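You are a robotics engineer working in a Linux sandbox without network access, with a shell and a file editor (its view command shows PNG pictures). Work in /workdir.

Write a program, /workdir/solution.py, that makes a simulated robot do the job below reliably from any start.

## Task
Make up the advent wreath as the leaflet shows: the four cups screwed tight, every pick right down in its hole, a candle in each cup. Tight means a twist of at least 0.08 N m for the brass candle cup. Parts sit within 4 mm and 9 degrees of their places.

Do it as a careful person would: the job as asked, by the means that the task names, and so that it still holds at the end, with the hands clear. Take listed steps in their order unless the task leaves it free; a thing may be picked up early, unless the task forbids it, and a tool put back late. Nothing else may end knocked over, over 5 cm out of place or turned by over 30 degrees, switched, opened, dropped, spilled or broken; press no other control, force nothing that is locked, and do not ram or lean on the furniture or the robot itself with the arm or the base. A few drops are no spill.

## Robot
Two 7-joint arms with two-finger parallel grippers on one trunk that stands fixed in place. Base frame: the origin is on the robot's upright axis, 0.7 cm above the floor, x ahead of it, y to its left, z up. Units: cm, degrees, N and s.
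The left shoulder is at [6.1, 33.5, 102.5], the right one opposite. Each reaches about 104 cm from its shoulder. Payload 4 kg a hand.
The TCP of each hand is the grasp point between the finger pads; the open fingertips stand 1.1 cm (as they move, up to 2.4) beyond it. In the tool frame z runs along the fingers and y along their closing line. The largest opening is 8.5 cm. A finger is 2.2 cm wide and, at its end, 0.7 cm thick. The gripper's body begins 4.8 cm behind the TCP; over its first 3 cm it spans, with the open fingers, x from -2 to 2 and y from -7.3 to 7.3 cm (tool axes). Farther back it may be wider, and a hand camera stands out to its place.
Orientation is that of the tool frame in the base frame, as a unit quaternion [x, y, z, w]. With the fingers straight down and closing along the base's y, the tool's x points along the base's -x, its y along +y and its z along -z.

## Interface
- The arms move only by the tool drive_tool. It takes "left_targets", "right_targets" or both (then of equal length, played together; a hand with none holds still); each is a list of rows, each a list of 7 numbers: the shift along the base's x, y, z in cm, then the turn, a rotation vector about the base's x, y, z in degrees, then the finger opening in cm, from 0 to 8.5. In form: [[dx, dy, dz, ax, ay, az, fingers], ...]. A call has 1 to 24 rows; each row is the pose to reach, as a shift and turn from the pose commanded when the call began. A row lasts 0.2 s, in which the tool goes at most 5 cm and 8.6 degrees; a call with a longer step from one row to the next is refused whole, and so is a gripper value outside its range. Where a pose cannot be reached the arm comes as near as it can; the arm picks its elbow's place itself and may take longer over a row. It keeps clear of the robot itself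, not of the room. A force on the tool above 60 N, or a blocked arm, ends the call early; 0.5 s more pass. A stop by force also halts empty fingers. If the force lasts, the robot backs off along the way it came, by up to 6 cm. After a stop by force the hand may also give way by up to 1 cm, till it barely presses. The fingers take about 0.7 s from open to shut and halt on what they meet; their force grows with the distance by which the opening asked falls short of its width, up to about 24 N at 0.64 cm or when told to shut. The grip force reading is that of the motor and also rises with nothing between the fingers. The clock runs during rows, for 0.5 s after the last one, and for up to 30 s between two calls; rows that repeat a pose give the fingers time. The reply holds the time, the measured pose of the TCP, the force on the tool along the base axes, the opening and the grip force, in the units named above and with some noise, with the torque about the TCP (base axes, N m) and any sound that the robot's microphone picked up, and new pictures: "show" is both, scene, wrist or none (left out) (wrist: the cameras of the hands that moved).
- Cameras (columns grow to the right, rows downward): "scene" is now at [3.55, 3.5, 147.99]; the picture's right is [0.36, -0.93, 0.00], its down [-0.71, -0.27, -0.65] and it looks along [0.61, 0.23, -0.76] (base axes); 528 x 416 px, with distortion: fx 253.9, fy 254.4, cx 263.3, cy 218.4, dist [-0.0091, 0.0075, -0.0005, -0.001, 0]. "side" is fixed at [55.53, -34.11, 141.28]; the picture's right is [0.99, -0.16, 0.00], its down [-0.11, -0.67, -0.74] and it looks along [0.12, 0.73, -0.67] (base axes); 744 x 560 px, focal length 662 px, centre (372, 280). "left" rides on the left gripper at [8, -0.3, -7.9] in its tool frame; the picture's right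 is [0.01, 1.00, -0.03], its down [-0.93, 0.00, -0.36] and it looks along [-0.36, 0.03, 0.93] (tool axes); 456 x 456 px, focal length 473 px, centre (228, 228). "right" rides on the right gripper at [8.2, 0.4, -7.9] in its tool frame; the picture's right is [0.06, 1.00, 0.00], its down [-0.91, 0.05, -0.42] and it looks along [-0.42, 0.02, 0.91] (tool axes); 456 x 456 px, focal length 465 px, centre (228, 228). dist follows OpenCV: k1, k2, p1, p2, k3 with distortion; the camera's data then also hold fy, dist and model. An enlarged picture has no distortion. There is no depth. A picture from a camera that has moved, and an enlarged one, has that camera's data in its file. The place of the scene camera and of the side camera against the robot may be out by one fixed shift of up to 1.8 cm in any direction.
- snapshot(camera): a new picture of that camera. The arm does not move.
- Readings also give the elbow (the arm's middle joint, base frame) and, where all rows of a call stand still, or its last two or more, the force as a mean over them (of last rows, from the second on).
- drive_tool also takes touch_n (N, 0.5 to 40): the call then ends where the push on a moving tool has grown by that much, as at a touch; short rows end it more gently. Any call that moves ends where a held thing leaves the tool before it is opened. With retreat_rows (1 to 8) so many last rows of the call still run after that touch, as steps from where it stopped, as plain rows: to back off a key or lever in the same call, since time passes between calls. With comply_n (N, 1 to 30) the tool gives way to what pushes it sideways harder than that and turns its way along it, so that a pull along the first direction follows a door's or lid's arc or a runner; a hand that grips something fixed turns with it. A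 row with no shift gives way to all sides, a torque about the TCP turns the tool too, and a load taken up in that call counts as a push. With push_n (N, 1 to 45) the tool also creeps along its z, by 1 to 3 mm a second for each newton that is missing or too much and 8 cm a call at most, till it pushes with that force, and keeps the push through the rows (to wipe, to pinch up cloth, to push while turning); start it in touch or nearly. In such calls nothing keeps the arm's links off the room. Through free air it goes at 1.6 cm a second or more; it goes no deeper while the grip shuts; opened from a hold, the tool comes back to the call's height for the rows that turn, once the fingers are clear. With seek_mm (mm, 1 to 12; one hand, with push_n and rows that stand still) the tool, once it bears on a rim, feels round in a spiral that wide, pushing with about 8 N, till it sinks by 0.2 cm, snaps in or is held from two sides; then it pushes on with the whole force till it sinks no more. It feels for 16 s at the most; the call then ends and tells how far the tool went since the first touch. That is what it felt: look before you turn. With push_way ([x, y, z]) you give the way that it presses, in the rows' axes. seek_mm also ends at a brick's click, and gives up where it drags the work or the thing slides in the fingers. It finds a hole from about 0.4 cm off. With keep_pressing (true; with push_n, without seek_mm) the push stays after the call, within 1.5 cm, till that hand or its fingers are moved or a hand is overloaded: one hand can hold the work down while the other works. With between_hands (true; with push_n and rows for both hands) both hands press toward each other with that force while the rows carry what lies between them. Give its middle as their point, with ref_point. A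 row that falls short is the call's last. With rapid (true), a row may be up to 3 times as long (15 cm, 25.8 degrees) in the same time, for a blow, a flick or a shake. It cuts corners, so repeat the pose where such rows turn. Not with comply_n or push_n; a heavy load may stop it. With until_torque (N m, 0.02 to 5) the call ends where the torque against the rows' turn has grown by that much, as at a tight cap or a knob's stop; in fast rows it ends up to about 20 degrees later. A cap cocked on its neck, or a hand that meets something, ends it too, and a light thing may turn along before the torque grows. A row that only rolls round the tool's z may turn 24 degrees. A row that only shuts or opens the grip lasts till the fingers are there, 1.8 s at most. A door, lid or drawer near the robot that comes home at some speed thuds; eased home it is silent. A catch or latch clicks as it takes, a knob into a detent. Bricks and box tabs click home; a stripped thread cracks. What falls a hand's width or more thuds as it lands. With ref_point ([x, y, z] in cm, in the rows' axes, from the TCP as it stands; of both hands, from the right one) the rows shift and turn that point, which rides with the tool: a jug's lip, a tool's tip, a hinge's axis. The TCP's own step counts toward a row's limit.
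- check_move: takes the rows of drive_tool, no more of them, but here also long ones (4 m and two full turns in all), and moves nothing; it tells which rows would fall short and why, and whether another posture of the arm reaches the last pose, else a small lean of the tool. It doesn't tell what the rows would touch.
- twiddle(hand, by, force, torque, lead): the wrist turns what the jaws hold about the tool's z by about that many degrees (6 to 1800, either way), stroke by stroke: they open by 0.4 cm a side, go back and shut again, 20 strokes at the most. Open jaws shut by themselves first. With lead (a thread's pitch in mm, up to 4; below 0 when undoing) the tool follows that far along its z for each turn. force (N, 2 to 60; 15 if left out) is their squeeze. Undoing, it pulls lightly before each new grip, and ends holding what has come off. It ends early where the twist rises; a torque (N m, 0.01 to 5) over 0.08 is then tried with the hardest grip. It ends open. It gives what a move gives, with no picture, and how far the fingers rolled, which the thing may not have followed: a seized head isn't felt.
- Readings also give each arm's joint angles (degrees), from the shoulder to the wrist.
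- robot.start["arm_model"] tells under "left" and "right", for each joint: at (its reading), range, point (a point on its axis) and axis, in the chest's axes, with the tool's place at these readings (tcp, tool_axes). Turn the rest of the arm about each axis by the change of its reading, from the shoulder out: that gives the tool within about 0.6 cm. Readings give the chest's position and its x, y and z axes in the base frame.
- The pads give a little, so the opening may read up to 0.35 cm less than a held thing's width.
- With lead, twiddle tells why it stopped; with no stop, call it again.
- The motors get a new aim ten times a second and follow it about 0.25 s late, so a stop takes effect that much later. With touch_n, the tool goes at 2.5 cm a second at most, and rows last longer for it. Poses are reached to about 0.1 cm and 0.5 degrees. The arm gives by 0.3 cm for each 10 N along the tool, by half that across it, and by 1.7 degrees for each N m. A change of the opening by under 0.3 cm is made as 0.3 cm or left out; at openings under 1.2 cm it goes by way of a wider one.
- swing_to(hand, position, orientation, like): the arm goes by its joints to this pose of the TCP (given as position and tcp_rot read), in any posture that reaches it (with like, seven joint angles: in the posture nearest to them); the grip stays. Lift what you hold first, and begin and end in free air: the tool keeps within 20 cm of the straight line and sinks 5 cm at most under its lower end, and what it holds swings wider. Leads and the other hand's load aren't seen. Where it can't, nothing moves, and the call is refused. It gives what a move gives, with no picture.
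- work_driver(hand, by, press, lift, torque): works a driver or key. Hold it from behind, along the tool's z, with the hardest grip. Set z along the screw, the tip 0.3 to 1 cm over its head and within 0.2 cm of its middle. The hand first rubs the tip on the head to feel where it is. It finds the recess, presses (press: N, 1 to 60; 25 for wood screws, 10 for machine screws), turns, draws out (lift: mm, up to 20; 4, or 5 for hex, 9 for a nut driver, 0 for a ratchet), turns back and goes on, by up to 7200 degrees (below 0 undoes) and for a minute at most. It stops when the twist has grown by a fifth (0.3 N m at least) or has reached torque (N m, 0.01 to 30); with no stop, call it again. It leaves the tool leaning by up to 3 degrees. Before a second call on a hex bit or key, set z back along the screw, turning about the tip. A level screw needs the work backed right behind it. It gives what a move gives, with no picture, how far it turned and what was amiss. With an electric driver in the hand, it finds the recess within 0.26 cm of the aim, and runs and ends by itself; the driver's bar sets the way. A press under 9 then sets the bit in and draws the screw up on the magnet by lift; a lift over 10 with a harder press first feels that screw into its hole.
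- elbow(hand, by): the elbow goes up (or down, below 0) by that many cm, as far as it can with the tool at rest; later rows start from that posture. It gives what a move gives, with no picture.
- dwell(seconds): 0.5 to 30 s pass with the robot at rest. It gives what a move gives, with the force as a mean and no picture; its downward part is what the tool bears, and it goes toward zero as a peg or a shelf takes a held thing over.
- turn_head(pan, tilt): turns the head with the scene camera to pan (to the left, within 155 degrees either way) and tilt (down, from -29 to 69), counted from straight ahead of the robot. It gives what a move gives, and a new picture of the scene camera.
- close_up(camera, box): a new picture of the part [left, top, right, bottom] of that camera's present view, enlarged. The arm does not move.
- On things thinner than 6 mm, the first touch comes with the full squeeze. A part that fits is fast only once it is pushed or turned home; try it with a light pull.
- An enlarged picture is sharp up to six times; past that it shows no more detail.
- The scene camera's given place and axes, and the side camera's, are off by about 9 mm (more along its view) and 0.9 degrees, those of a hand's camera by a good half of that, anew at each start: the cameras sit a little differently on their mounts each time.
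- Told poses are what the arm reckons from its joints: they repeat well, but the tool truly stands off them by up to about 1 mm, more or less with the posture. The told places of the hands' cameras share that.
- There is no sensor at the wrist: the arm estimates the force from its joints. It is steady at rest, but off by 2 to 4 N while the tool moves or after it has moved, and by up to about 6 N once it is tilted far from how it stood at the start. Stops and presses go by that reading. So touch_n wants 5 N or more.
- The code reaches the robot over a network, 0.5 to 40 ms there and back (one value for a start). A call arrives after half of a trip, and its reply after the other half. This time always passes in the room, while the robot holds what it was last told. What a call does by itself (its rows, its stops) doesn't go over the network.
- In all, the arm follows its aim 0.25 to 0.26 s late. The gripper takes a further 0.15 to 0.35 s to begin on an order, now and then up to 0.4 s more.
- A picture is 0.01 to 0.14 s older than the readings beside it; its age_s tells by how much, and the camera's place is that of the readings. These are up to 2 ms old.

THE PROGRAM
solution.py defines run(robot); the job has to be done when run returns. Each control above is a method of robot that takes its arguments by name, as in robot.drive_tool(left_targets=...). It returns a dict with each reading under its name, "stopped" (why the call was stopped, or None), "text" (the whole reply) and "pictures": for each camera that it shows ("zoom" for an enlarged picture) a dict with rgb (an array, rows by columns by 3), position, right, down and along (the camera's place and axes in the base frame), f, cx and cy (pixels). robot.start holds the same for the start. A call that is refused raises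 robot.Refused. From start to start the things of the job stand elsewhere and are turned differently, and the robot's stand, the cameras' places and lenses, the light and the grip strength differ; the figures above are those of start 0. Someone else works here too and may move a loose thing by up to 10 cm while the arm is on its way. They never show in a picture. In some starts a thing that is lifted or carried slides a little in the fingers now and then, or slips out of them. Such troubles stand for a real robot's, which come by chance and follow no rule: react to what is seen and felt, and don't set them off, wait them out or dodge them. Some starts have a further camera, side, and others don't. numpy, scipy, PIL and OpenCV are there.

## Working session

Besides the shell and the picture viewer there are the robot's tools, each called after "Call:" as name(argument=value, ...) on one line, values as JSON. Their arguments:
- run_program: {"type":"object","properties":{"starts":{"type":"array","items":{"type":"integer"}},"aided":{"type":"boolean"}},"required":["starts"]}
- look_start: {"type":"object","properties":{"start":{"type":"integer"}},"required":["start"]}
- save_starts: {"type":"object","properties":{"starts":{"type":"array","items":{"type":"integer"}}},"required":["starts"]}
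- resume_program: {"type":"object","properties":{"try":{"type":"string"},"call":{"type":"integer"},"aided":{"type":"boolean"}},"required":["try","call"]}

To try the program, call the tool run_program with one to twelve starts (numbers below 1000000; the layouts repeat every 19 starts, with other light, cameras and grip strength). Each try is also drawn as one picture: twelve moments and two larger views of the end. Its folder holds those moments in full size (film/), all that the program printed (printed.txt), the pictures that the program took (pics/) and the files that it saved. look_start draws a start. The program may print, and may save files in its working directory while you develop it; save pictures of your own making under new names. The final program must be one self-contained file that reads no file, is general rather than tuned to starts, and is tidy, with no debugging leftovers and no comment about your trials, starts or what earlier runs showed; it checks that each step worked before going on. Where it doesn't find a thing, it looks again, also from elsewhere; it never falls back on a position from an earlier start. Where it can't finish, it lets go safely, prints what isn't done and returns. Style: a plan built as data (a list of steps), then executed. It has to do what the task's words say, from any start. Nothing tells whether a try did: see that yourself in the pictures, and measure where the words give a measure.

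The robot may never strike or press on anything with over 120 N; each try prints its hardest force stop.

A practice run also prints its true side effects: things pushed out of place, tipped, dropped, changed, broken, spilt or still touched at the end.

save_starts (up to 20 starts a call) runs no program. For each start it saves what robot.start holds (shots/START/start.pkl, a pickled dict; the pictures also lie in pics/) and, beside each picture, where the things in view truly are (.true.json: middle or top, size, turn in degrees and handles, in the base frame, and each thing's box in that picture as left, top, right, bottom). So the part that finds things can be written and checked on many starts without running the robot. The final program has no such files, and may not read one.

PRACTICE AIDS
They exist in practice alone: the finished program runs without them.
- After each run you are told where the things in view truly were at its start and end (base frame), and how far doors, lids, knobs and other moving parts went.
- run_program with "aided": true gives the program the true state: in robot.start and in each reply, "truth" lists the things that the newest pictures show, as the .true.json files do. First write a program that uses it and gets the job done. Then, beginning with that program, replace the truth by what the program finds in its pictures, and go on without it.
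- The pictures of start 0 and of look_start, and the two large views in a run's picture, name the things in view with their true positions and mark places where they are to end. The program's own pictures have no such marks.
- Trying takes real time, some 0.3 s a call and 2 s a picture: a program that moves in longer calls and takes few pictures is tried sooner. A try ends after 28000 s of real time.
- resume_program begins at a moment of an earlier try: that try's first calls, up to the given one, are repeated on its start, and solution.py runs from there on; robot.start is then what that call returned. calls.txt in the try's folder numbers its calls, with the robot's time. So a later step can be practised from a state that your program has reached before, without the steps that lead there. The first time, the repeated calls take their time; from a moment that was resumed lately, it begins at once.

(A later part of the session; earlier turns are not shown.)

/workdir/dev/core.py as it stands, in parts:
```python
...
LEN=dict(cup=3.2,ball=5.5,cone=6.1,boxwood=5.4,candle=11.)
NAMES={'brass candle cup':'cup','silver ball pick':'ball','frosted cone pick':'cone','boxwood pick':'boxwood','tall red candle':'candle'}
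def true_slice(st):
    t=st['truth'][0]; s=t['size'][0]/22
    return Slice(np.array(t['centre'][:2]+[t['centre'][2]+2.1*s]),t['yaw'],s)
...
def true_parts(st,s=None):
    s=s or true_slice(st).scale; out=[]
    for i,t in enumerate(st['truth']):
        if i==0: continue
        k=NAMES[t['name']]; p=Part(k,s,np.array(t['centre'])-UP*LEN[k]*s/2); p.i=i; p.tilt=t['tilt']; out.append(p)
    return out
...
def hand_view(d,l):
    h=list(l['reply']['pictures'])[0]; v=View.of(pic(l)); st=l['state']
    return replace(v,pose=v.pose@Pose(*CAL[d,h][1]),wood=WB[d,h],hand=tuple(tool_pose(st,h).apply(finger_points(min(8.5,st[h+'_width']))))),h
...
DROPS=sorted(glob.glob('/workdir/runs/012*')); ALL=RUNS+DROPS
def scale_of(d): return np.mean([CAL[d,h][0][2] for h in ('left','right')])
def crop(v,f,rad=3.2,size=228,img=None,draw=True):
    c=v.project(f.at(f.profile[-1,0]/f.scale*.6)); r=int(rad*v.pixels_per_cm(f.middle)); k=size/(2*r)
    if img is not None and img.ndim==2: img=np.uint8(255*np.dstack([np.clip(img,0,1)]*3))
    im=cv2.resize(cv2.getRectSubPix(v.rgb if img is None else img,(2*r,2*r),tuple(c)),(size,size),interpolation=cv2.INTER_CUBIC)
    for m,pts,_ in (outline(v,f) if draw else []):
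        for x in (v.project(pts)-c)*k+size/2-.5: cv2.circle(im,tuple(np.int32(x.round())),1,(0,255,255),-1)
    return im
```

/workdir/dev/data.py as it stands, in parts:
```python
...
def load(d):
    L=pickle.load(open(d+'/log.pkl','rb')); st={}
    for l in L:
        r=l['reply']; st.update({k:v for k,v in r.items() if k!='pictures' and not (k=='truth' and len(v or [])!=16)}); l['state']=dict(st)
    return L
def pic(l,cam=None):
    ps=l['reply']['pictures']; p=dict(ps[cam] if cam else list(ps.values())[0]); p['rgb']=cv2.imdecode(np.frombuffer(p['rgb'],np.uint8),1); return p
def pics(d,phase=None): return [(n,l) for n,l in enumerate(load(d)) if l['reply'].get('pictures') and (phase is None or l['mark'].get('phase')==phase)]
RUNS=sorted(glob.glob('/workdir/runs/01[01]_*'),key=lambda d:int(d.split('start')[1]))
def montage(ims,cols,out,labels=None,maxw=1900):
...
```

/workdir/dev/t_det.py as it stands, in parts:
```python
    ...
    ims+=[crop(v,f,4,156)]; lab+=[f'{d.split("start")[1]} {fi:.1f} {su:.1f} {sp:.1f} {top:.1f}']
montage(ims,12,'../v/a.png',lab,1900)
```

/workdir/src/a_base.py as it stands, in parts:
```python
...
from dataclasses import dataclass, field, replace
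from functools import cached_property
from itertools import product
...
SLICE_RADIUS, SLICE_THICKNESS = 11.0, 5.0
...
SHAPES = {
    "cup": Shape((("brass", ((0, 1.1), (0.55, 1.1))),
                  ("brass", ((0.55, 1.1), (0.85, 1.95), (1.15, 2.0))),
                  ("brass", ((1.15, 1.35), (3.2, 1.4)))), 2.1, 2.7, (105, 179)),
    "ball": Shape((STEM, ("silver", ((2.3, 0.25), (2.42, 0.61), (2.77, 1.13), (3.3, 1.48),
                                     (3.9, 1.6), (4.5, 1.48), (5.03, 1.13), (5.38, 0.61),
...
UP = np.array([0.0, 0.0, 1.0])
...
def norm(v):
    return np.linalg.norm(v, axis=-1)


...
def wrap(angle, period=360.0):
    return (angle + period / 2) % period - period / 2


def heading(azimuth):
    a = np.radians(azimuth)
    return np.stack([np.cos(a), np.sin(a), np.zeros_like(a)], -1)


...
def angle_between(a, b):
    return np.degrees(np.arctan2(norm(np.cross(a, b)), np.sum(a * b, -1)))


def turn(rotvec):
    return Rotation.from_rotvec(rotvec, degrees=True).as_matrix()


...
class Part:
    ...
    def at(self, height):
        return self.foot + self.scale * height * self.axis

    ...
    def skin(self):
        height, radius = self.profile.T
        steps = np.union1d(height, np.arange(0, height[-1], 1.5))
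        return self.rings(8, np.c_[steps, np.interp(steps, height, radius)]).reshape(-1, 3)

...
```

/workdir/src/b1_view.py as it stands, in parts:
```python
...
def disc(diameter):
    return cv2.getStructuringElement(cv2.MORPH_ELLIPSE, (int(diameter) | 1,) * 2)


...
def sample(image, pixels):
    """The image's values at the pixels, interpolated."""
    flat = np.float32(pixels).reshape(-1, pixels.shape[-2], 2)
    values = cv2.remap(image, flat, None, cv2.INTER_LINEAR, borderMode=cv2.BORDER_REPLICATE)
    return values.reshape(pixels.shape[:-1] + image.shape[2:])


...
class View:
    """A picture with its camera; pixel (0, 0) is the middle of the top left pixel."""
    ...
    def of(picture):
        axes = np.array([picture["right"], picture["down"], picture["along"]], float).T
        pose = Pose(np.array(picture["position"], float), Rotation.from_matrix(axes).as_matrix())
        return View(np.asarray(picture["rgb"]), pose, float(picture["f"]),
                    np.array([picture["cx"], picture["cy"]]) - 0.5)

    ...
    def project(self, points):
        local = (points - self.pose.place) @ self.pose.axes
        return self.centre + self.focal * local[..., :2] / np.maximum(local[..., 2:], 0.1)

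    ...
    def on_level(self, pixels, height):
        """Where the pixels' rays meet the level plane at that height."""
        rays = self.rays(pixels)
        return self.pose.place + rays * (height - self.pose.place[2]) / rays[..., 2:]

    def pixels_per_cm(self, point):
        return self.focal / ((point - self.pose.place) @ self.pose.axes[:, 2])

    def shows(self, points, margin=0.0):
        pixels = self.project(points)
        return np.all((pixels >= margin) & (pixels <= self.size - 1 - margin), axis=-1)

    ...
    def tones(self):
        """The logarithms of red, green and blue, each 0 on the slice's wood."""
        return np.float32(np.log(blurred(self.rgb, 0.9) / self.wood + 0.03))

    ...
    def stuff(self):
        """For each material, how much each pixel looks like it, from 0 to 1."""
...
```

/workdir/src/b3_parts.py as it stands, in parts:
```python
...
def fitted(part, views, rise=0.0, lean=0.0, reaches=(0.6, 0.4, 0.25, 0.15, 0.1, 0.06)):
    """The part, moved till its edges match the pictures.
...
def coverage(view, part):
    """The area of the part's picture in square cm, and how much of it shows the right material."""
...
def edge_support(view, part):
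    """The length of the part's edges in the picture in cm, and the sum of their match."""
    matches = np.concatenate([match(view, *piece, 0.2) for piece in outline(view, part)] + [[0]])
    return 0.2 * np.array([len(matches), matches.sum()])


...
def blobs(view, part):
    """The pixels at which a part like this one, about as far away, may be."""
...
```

View /workdir/v/a.png

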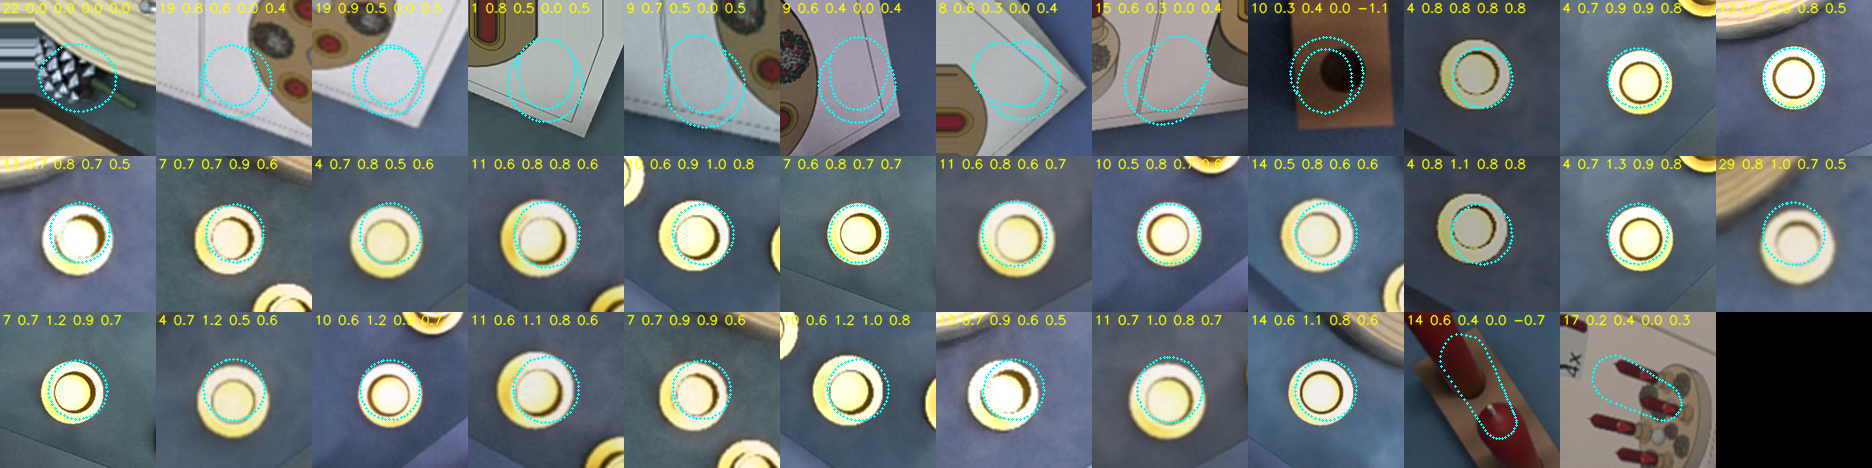

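```bash
cd /workdir && cat >> src/b3_parts.py <<'E'

def merit(views, part):
    """How well the part, just so, accounts for the pictures."""
    area, right = np.mean([coverage(view, part) for view in views], axis=0)
    length, matched = np.mean([edge_support(view, part) for view in views], axis=0)
    return 2 * (right - 0.5 * area) + matched - 0.5 * length


def rested(kind, scale, axis, view, pixel, levels):
    """The part with that axis on the pixel's ray, in each way that it can rest on the levels."""
    part = Part(kind, scale, np.zeros(3), axis)
    lowest = part.skin()[:, 2].min()
    anchors = [part.at(h) for h in (2.0, 4.5, 7.0, 9.5)] if kind == "candle" else [part.middle]
    return [replace(part, foot=view.on_level(pixel, level + anchor[2] - lowest) - anchor)
            for level, anchor in product(levels, anchors)]


def posture_found(views, kind, scale, pixel, levels):
    """The part at this pixel of the first view: upright, unless lying fits clearly better."""
    def overlap(part):
        return sum(coverage(view, part) @ [-0.4, 1] for view in views)

    rise = 0.7 * (len(views) > 1)
    axes = [turn(tilt * heading(azimuth)) @ UP
            for tilt, azimuth in product(SHAPES[kind].rests, np.arange(0, 360, 30.0))]
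    upright, *lying = [max(rested(kind, scale, axis, views[0], pixel, levels), key=overlap)
                       for axis in [UP] + axes]
    lying = sorted((fitted(part, views, rise, 25, (0.5, 0.3)) for part in lying),
                   key=partial(merit, views))
    lying = max((fitted(part, views, rise, 25) for part in lying[-3:]), key=partial(merit, views))
    upright = fitted(upright, views, rise)
    return upright, lying, merit(views, lying) - merit(views, upright)

E
sed -i 's/from functools import cached_property/from functools import cached_property, partial/' src/a_base.py
cd dev && cat > t_post.py <<'E'
from core import *
import time
ims=[];lab=[]; t0=time.time(); cnt=0
for d in DROPS:
    s=scale_of(d); Pc=pics(d,'dropped')
    for (n,l),(n2,l2) in zip(Pc,Pc[1:]):
        i=l['mark']['part']
        if l2['mark']['part']!=i: continue
        t=l['state']['truth'][i]; c=np.array(t['centre']); kind=NAMES[t['name']]
        if len(sys.argv)>1 and kind not in sys.argv[1]: continue
        if norm(c-l2['state']['truth'][i]['centre'])>.15: continue
        V=[hand_view(d,l)[0],hand_view(d,l2)[0]]; T=true_slice(l['state']); cnt+=1
        B=blobs(V[0],Part(kind,s,c-UP*SHAPES[kind].grip_height))
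        if not len(B): print('no blob',d,n); continue
        px=B[norm(B-V[0].project(c)).argmin()]
        u,f,gain=posture_found(V,kind,s,px,T.table_height+s*np.array([0,2.6,5,7.5]))
        g=f if gain>1 else u
        sup=np.sum([edge_support(v,g) for v in V],0); cov=np.sum([coverage(v,g) for v in V],0)
        print(d[-2:],n,kind,t['tilt'],'fit',round(angle_between(f.axis,UP)),'gain',round(gain,1),'err',g.at(LEN[kind]/2)-c,'sup %.2f fill %.2f'%(sup[1]/sup[0],cov[1]/cov[0]))
        ims+=[crop(v,g,6.5 if kind=='candle' else 4,135) for v in V]; lab+=[f'{d[-2:]} {n}','']
print((time.time()-t0)/cnt)
montage(ims,14,'../v/a.png',lab,1900)
E
python3 t_post.py
```

```text
19 66 cup 0 fit 175 gain -0.5 err [-0.07  0.04 -0.14] sup 1.38 fill 0.99
19 79 ball 69 fit 67 gain 8.3 err [-0.05  0.1  -0.2 ] sup 0.86 fill 0.61
19 92 ball 73 fit 78 gain 4.4 err [-0.01  0.1  -0.22] sup 0.89 fill 0.57
19 105 cone 119 fit 118 gain 8.9 err [-0.02  0.09  0.04] sup 0.96 fill 0.95
19 118 cone 119 fit 119 gain 10.5 err [0.01 0.11 0.11] sup 1.02 fill 0.90
19 161 boxwood 127 fit 129 gain 3.6 err [-0.08  0.06  0.04] sup 1.01 fill 0.93
19 174 boxwood 127 fit 129 gain 3.8 err [ 0.06  0.08 -0.01] sup 0.98 fill 0.95
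22 56 cup 0 fit 165 gain -2.5 err [ 0.07  0.11 -0.08] sup 1.32 fill 0.96
22 70 cup 0 fit 174 gain -0.4 err [ 0.15  0.18 -0.01] sup 1.38 fill 0.94
22 83 ball 69 fit 67 gain 12.2 err [ 0.04  0.16 -0.09] sup 1.01 fill 0.65
22 96 ball 69 fit 68 gain 10.7 err [ 0.    0.19 -0.1 ] sup 1.00 fill 0.64
22 109 cone 90 fit 92 gain 11.7 err [ 0.13  0.19 -0.18] sup 0.91 fill 0.93
22 122 cone 119 fit 121 gain 12.2 err [ 0.08  0.01 -0.13] sup 1.14 fill 0.82
22 135 candle 0 fit 140 gain -14.1 err [0.06 0.09 0.06] sup 1.55 fill 0.86
22 148 candle 0 fit 125 gain -1.3 err [ 0.1   0.06 -0.03] sup 1.46 fill 0.87
22 161 boxwood 127 fit 130 gain 5.2 err [0.15 0.21 0.07] sup 0.95 fill 0.94
22 176 boxwood 90 fit 86 gain 10.4 err [0.05 0.08 0.14] sup 1.09 fill 0.84
24 40 cup 106 fit 104 gain 12.8 err [0.06 0.07 0.03] sup 1.38 fill 0.88
24 54 cup 23 fit 164 gain 2.1 err [ 0.11  0.09 -0.49] sup 1.09 fill 0.97
24 68 cup 0 fit 172 gain -2.0 err [-0.02 -0.02 -0.05] sup 1.44 fill 1.00
24 81 ball 69 fit 69 gain 10.1 err [ 0.09  0.1  -0.16] sup 1.06 fill 0.61
24 96 ball 69 fit 69 gain 5.7 err [ 0.04 -0.02 -0.17] sup 0.98 fill 0.56
24 110 cone 119 fit 123 gain 8.6 err [ 0.02 -0.   -0.08] sup 1.10 fill 0.79
24 124 cone 119 fit 121 gain 17.4 err [0.14 0.04 0.03] sup 1.32 fill 0.84
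24 138 candle 0 fit 94 gain -10.4 err [0.02 0.04 0.13] sup 1.63 fill 0.89
24 153 candle 90 fit 91 gain 55.2 err [ 0.18 -0.04  0.03] sup 1.71 fill 0.93
24 167 boxwood 127 fit 131 gain 6.9 err [-0.09  0.05  0.12] sup 0.95 fill 0.88
24 180 boxwood 128 fit 134 gain 5.0 err [0.02 0.03 0.11] sup 0.86 fill 0.91
29 40 cup 0 fit 172 gain -1.6 err [0.08 0.03 0.07] sup 1.58 fill 0.95
29 54 cup 0 fit 172 gain -0.4 err [ 0.01  0.02 -0.08] sup 1.42 fill 0.98
29 68 cup 105 fit 104 gain 11.3 err [-0.01  0.02  0.05] sup 1.31 fill 0.81
29 81 ball 69 fit 69 gain 10.3 err [-0.07 -0.03 -0.15] sup 1.03 fill 0.61
29 94 ball 69 fit 71 gain 4.5 err [ 0.03  0.07 -0.26] sup 0.96 fill 0.60
29 122 cone 119 fit 122 gain 6.5 err [-0.02 -0.07 -0.2 ] sup 1.00 fill 0.73
29 135 candle 90 fit 90 gain 49.6 err [-0.02 -0.06 -0.06] sup 1.68 fill 0.98
29 148 candle 90 fit 90 gain 57.4 err [ 0.04 -0.05 -0.09] sup 1.66 fill 0.98
29 161 boxwood 127 fit 134 gain 5.1 err [-0.01  0.01 -0.17] sup 1.12 fill 0.90
29 174 boxwood 127 fit 132 gain 5.2 err [-0.04  0.06 -0.1 ] sup 1.07 fill 0.90
31 40 cup 0 fit 171 gain 0.2 err [ 0.   -0.   -0.05] sup 1.34 fill 0.99
31 54 cup 104 fit 101 gain 16.7 err [-0.04  0.06 -0.13] sup 1.27 fill 0.86
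31 68 cup 5 fit 152 gain -3.7 err [-0.02  0.03  0.03] sup 1.20 fill 0.99
31 81 ball 69 fit 67 gain 8.9 err [ 0.05 -0.03 -0.12] sup 0.89 fill 0.58
31 95 ball 81 fit 83 gain 6.2 err [ 0.08  0.08 -0.07] sup 0.89 fill 0.57
31 123 cone 90 fit 93 gain 9.4 err [ 0.08  0.06 -0.12] sup 0.99 fill 0.80
31 136 candle 90 fit 90 gain 58.2 err [ 0.13 -0.05  0.01] sup 1.68 fill 0.99
31 149 candle 0 fit 151 gain -14.5 err [ 0.22 -0.05  0.07] sup 1.54 fill 0.93
31 162 boxwood 127 fit 132 gain 6.6 err [ 0.05 -0.09 -0.03] sup 0.98 fill 0.92
31 176 boxwood 2 fit 150 gain -1.8 err [-0.02 -0.05  0.04] sup 1.18 fill 0.69
0.5270948608716329
```

View /workdir/v/a.png

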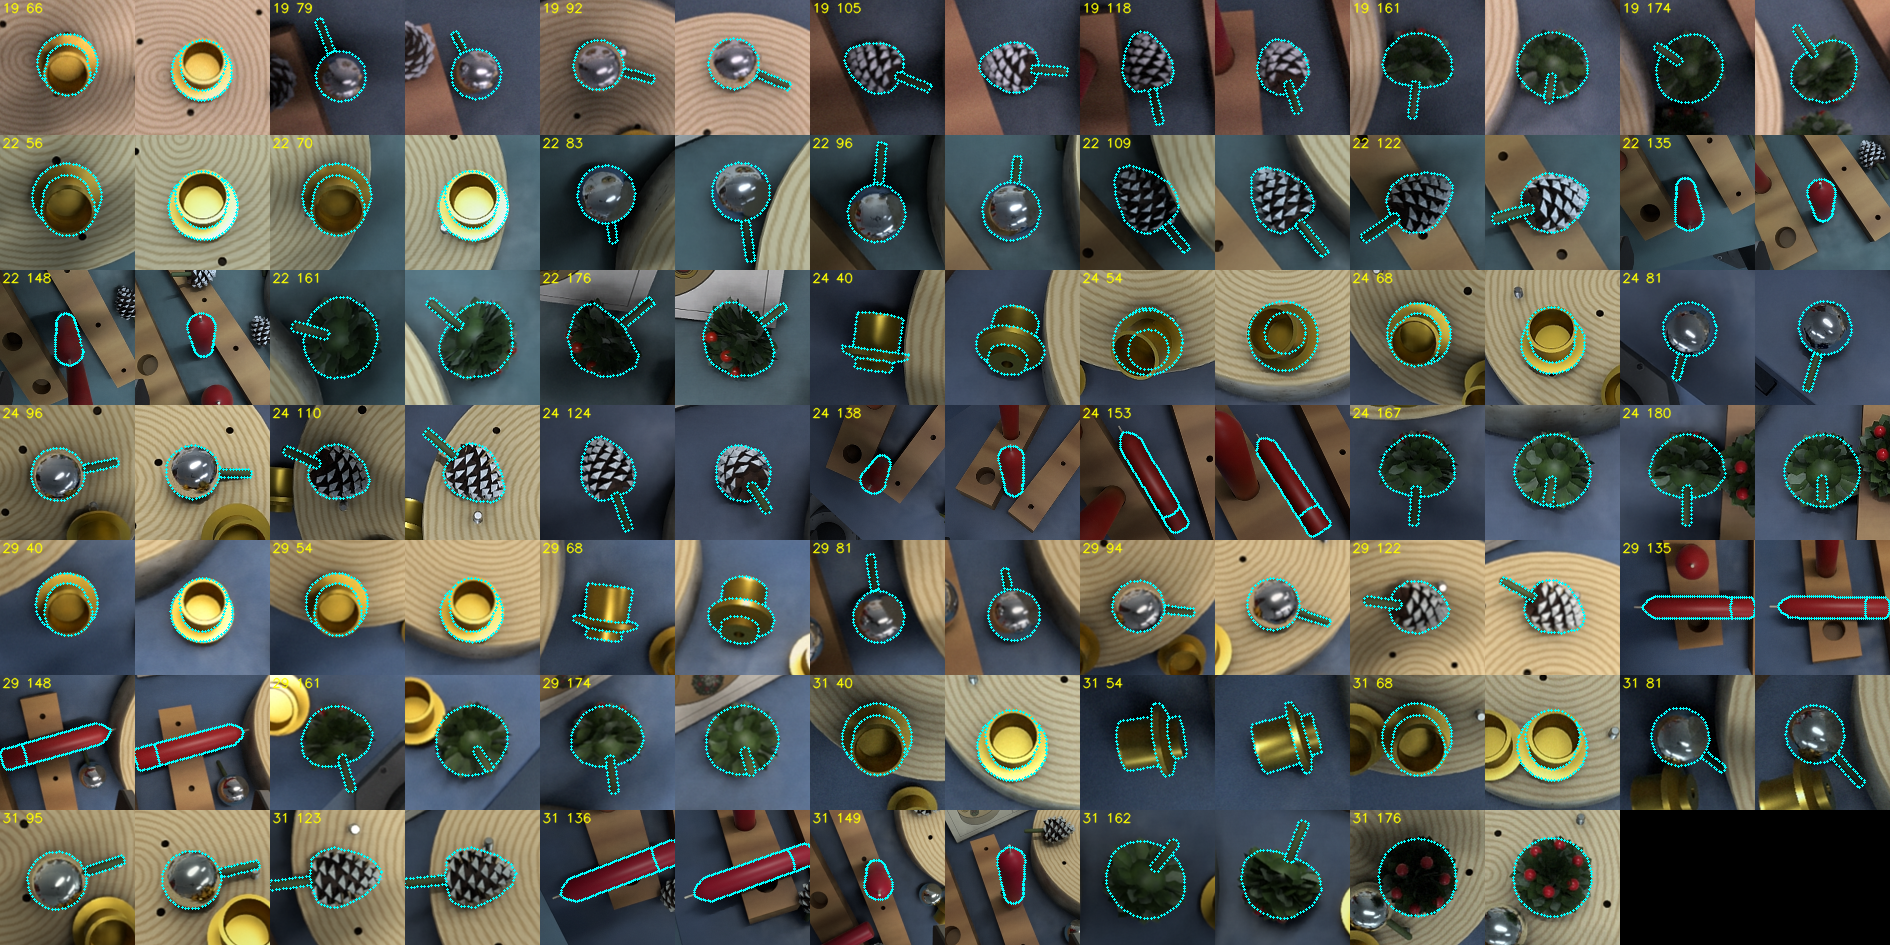

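```bash
cd /workdir/dev && cat > t_leaf.py <<'E'
from core import *
import time
def leaflet_foot(views, wood):
    azimuths, distances = np.arange(-90, 90, 2.0), np.arange(wood.radius + 2, 32, 0.5)
    back = heading(azimuths)[:, None, None]
    points = (wood.centre - wood.scale * SLICE_THICKNESS * UP + distances[:, None, None] * back
              + np.arange(-20, 21, 2.0)[:, None] * np.cross(UP, back))
    def paper(points):
        return sum(sample(view.stuff["paper"], view.project(points)) * view.shows(points) for view in views)
    score = sum((sample(v.stuff["paper"], v.project(points+.7*back))-sample(v.stuff["paper"], v.project(points-.7*back)))*sample(v.clear,v.project(points)) for v in views).sum(axis=-1)
    i,j=np.unravel_index(score.argmax(),score.shape)
    return azimuths[i],distances[j],score.max()
ims=[];lab=[]
for d in ALL:
    L=load(d); T=true_slice(L[0]['state']); P0=true_parts(L[0]['state'])
    V=[hand_view(d,l)[0] for n,l in pics(d,'cal')]
    a,r,sc=leaflet_foot(V,T); back=heading(a); loc=np.array([back,np.cross(UP,back)])
    q=np.array([loc@(p.foot-T.centre) for p in P0])
    print(d[-7:],a,r,round(sc),np.array(leaflet_foot(V[:1],T)),np.array(leaflet_foot(V[:3],T)),np.array(leaflet_foot(V[6:],T)),'yaw',wrap(T.yaw+90-a),'park',np.round(r-(np.array([42,36.6,0])-T.centre)@back),'parts',q.min(0).round(),q.max(0).round())
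    if d in RUNS:
        v=View.of(pic(pics(d,'scene')[3][1])); lean=np.radians(24); up=back*np.sin(lean)+UP*np.cos(lean)
        G=T.centre-5*T.scale*UP+back*r+np.arange(30,0,-.125)[:,None,None]*up+np.arange(23.5,-23.5,-.125)[:,None]*loc[1]
        ims.append(sample(v.rgb,v.project(G))); lab.append(d[-7:])
montage(ims,5,'../v/a.png',lab)
E
python3 t_leaf.py
```

```text
_start1 -2.0 15.55 123 [-2.   15.55 14.42] [-2.   15.55 42.13] [-2.   15.55 51.09] yaw 7.0 park 44.0 parts [-16. -26.] [11. 27.]
_start2 52.0 16.1 147 [52.  16.1 16. ] [52.   16.1  36.09] [52.   16.1  84.36] yaw 14.0 park -2.0 parts [-15. -22.] [13. 32.]
_start3 10.0 15.7 177 [ 8.  15.7 14. ] [10.   15.7  44.77] [10.   15.7  97.83] yaw -17.0 park 36.0 parts [-17. -27.] [13. 31.]
_start4 8.0 14.4 193 [ 8.  14.4 20. ] [ 8.   14.9  53.44] [ 6.   14.9  95.75] yaw 15.0 park 38.0 parts [-16. -22.] [18. 27.]
_start5 4.0 16.35 127 [ 4.   15.85 13.92] [ 4.   16.35 42.59] [ 4.   16.35 61.62] yaw -9.0 park 40.0 parts [-17. -21.] [11. 32.]
_start6 58.0 15.8 123 [60.   15.8  12.27] [58.   15.8  31.57] [58.   15.8  73.26] yaw 8.0 park -2.0 parts [-17. -18.] [11. 34.]
_start7 6.0 15.7 154 [ 6.  15.2 15. ] [ 6.   15.7  42.81] [ 6.   15.7  83.54] yaw 108.0 park 42.0 parts [-17. -24.] [ 6. 29.]
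_start8 54.0 14.3 116 [54.   13.8  17.54] [54.   14.8  31.47] [54.   14.3  68.18] yaw -4.0 park -1.0 parts [-19. -19.] [ 8. 30.]
_start9 14.0 14.85 169 [14.   14.35 19.  ] [14.   14.35 50.07] [14.   14.85 88.31] yaw -11.0 park 42.0 parts [-19. -18.] [10. 30.]
start10 12.0 14.0 156 [12. 13. 20.] [12.   13.5  50.98] [12.   14.   68.05] yaw 7.0 park 36.0 parts [-19. -24.] [12. 25.]
start11 16.0 13.4 144 [14.   13.4  15.83] [14.   13.4  40.64] [16.   13.4  72.66] yaw -14.0 park 40.0 parts [-20. -19.] [ 7. 33.]
start13 -8.0 15.35 153 [-6.   14.85 15.84] [-8.   15.35 45.63] [-6.   15.35 76.96] yaw 0.0 park 47.0 parts [-16. -21.] [10. 30.]
start14 -2.0 16.15 169 [-2.   16.15 19.  ] [-2.   16.15 52.19] [-2.   16.15 72.94] yaw -8.0 park 43.0 parts [-16. -20.] [12. 33.]
start15 -6.0 14.05 164 [-4.   13.55 18.49] [-6.   14.05 45.7 ] [-6.   14.05 83.46] yaw -7.0 park 47.0 parts [-19. -18.] [ 8. 34.]
start17 52.0 15.4 112 [54.  15.4 18. ] [54.   15.4  33.36] [52.   15.4  64.09] yaw 13.0 park 2.0 parts [-16. -22.] [16. 37.]
start19 10.0 16.2 131 [10.   15.7  14.56] [10.   16.2  38.34] [10.   16.2  71.25] yaw 15.0 park 37.0 parts [-18. -18.] [ 9. 28.]
start22 10.0 15.7 100 [10.   15.7  13.97] [10.   15.7  37.65] [10.   16.2  48.76] yaw -17.0 park 36.0 parts [-17. -27.] [13. 31.]
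start24 4.0 16.35 134 [ 2.   16.35 16.  ] [ 4.   16.35 43.  ] [ 2.   16.35 75.01] yaw -9.0 park 40.0 parts [-17. -21.] [11. 32.]
start29 12.0 13.5 164 [12.  13.5 20.8] [12.   13.5  51.28] [12.   13.5  77.33] yaw 7.0 park 35.0 parts [-19. -24.] [12. 25.]
start31 8.0 14.4 132 [ 8.   13.9  19.87] [ 8.   14.4  44.96] [ 6.   13.9  62.81] yaw -1.0 park 37.0 parts [-18. -20.] [15. 27.]
```

View /workdir/v/a.png

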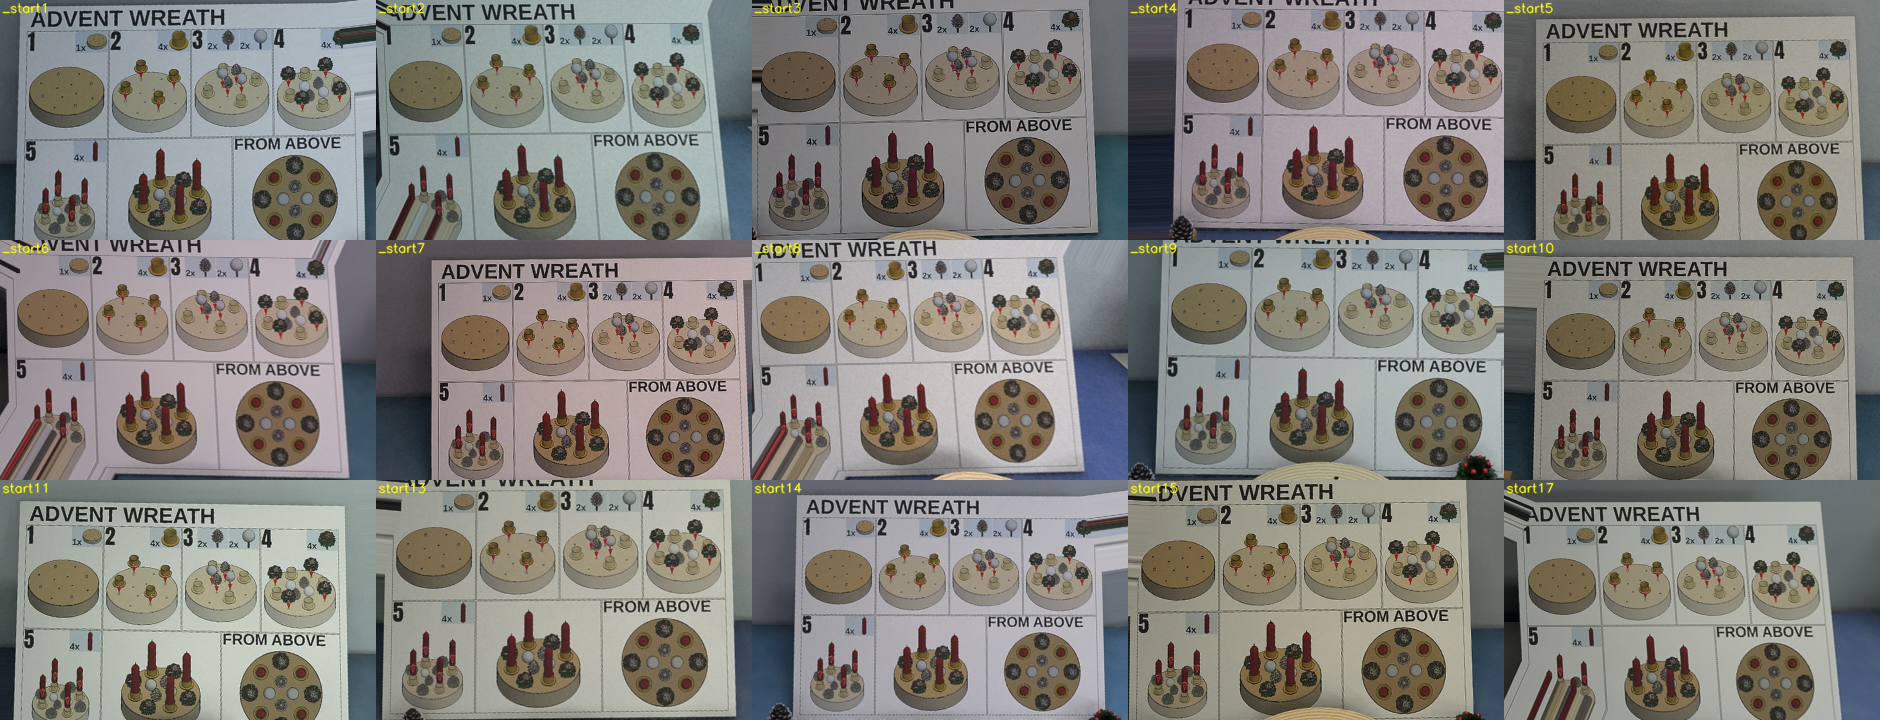

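```bash
cd /workdir/dev && cat > t_bc.py <<'E'
from core import *
R=[]
for d in ALL:
    s=scale_of(d)
    for n,l in pics(d,'survey')+pics(d,'check')[::6]+pics(d,'look')[3:7]+pics(d,'dropped')+pics(d,'pre'):
        v,h=hand_view(d,l); T=true_slice(l['state']); P=true_parts(l['state'],s)
        C=np.array([p.middle if p.tilt<10 else l['state']['truth'][p.i]['centre'] for p in P])
        base=T.table_height+4
        for px in blobs(v,Part('cone',s,v.on_level(v.centre,base)-3.8*UP)):
            c=v.on_level(px,base); k=v.pixels_per_cm(c)
            if sample(v.clear,px+1.6*k*heading(np.arange(0,360,30.))[:,:2]).mean()<.85: continue
            e=norm(v.project(C)-px)/k; q=P[e.argmin()]; lab=q.kind+('' if q.tilt<10 else '_l') if e.min()<(1.2 if q.tilt<10 else 2) else 'none'
            patch=np.dstack([cv2.getRectSubPix(v.tones[...,i].copy(),(int(2*k),)*2,tuple(px)) for i in range(3)])
            L=patch[...,2]; spark=np.percentile(cv2.morphologyEx(L,cv2.MORPH_TOPHAT,disc(k)),97)
            ch=patch[...,2]-patch[...,0]
            R.append((lab,spark,np.percentile(L,98),np.percentile(L,25),np.percentile(ch,25),np.median(ch),np.median(L)))
pickle.dump(R,open('bc.pkl','wb'))
im=np.full((500,1500,3),255,np.uint8); col={'ball':(0,0,255),'ball_l':(0,200,255),'cone':(255,0,0),'cone_l':(255,0,255),'none':(150,150,150),'cup':(200,200,0)}
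im[::100]=im[:,::100]=220; im[:,::500]=0
for lab,sp,top,lo,c25,c50,med in sorted(R,key=lambda r:r[0]!='none'):
    for j,(x,y) in enumerate(((sp*200,300-top*200),(500+lo*200,400-c25*500),(500+lo*200,300-top*200))):
        cv2.circle(im,(int(np.clip(x,0,499))+500*j,int(np.clip(y,0,499))),2,col.get(lab,(0,160,0)),-1)
montage([im],1,'../v/a.png')
E
python3 t_bc.py
```

```text
(no output)
```

View /workdir/v/a.png

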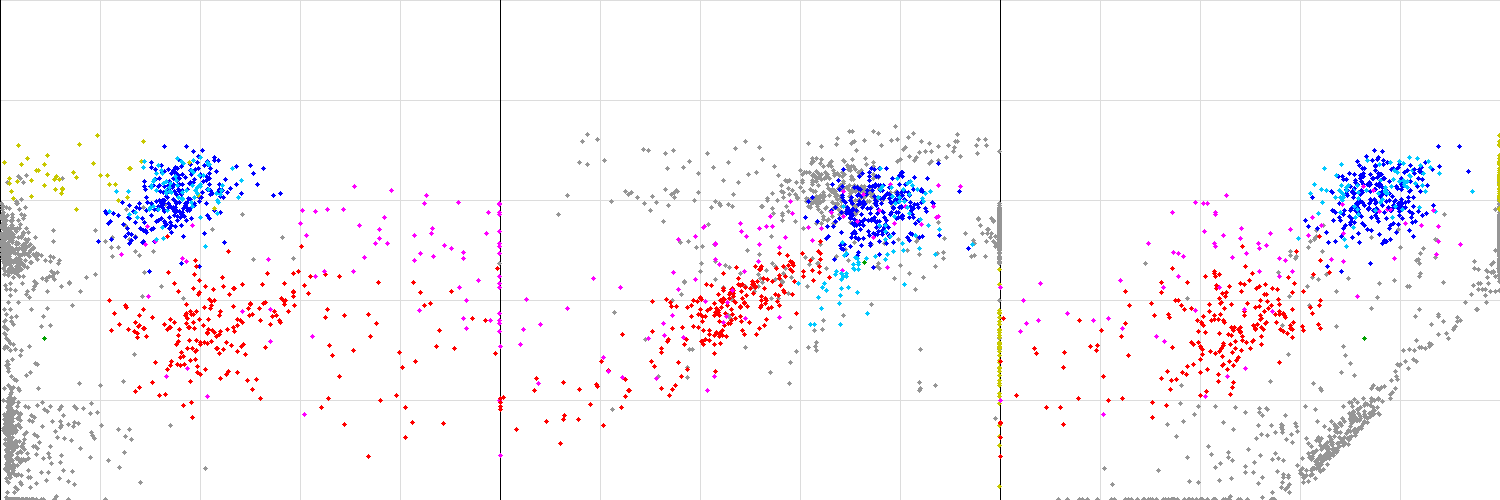

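```bash
cd /workdir/dev && python3 - <<'E'
import pickle,numpy as np
from scipy.optimize import minimize
R=pickle.load(open('bc.pkl','rb')); R=[r for r in R if r[0][:4] in('ball','cone') and r[1]>.4]
y=np.array([1 if r[0][:4]=='ball' else -1 for r in R]); X=np.array([r[1:] for r in R]); lab=np.array([r[0] for r in R])
for cols in ([0,1],[0,1,2],[0,1,2,3],[0,1,5],[0,1,4,5],[0,1,2,5],[1,2,5]):
    A=np.c_[X[:,cols],np.ones(len(X))]
    w=minimize(lambda w:np.logaddexp(0,-y*(A@w)).sum()+.02*(w[:-1]**2).sum(),np.zeros(A.shape[1])).x
    m=y*(A@w); print(cols,w.round(1),{k:int(((m<0)&(lab==k)).sum()) for k in set(lab.tolist())},(m<2).sum(),len(m))
E
```

```text
[0, 1] [-6.9 16.7  2.3] {'ball_l': 1, 'ball': 4, 'cone': 1, 'cone_l': 5} 32 611
[0, 1, 2] [-7.7 19.  -3.   0.2] {'ball_l': 1, 'ball': 4, 'cone': 1, 'cone_l': 5} 28 611
[0, 1, 2, 3] [-7.7 18.8 -3.5  3.  -1.2] {'ball_l': 1, 'ball': 4, 'cone': 1, 'cone_l': 5} 27 611
[0, 1, 5] [-7.1 18.8 -2.7  0.7] {'ball_l': 0, 'ball': 4, 'cone': 1, 'cone_l': 5} 30 611
[0, 1, 4, 5] [-7.  18.   6.7 -3.3 -2. ] {'ball_l': 0, 'ball': 4, 'cone': 1, 'cone_l': 5} 28 611
[0, 1, 2, 5] [-7.7 19.  -2.9 -0.1  0.2] {'ball_l': 1, 'ball': 4, 'cone': 1, 'cone_l': 5} 28 611
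[1, 2, 5] [13.5 11.  -9.3  0.8] {'ball_l': 1, 'ball': 5, 'cone': 1, 'cone_l': 13} 71 611
```

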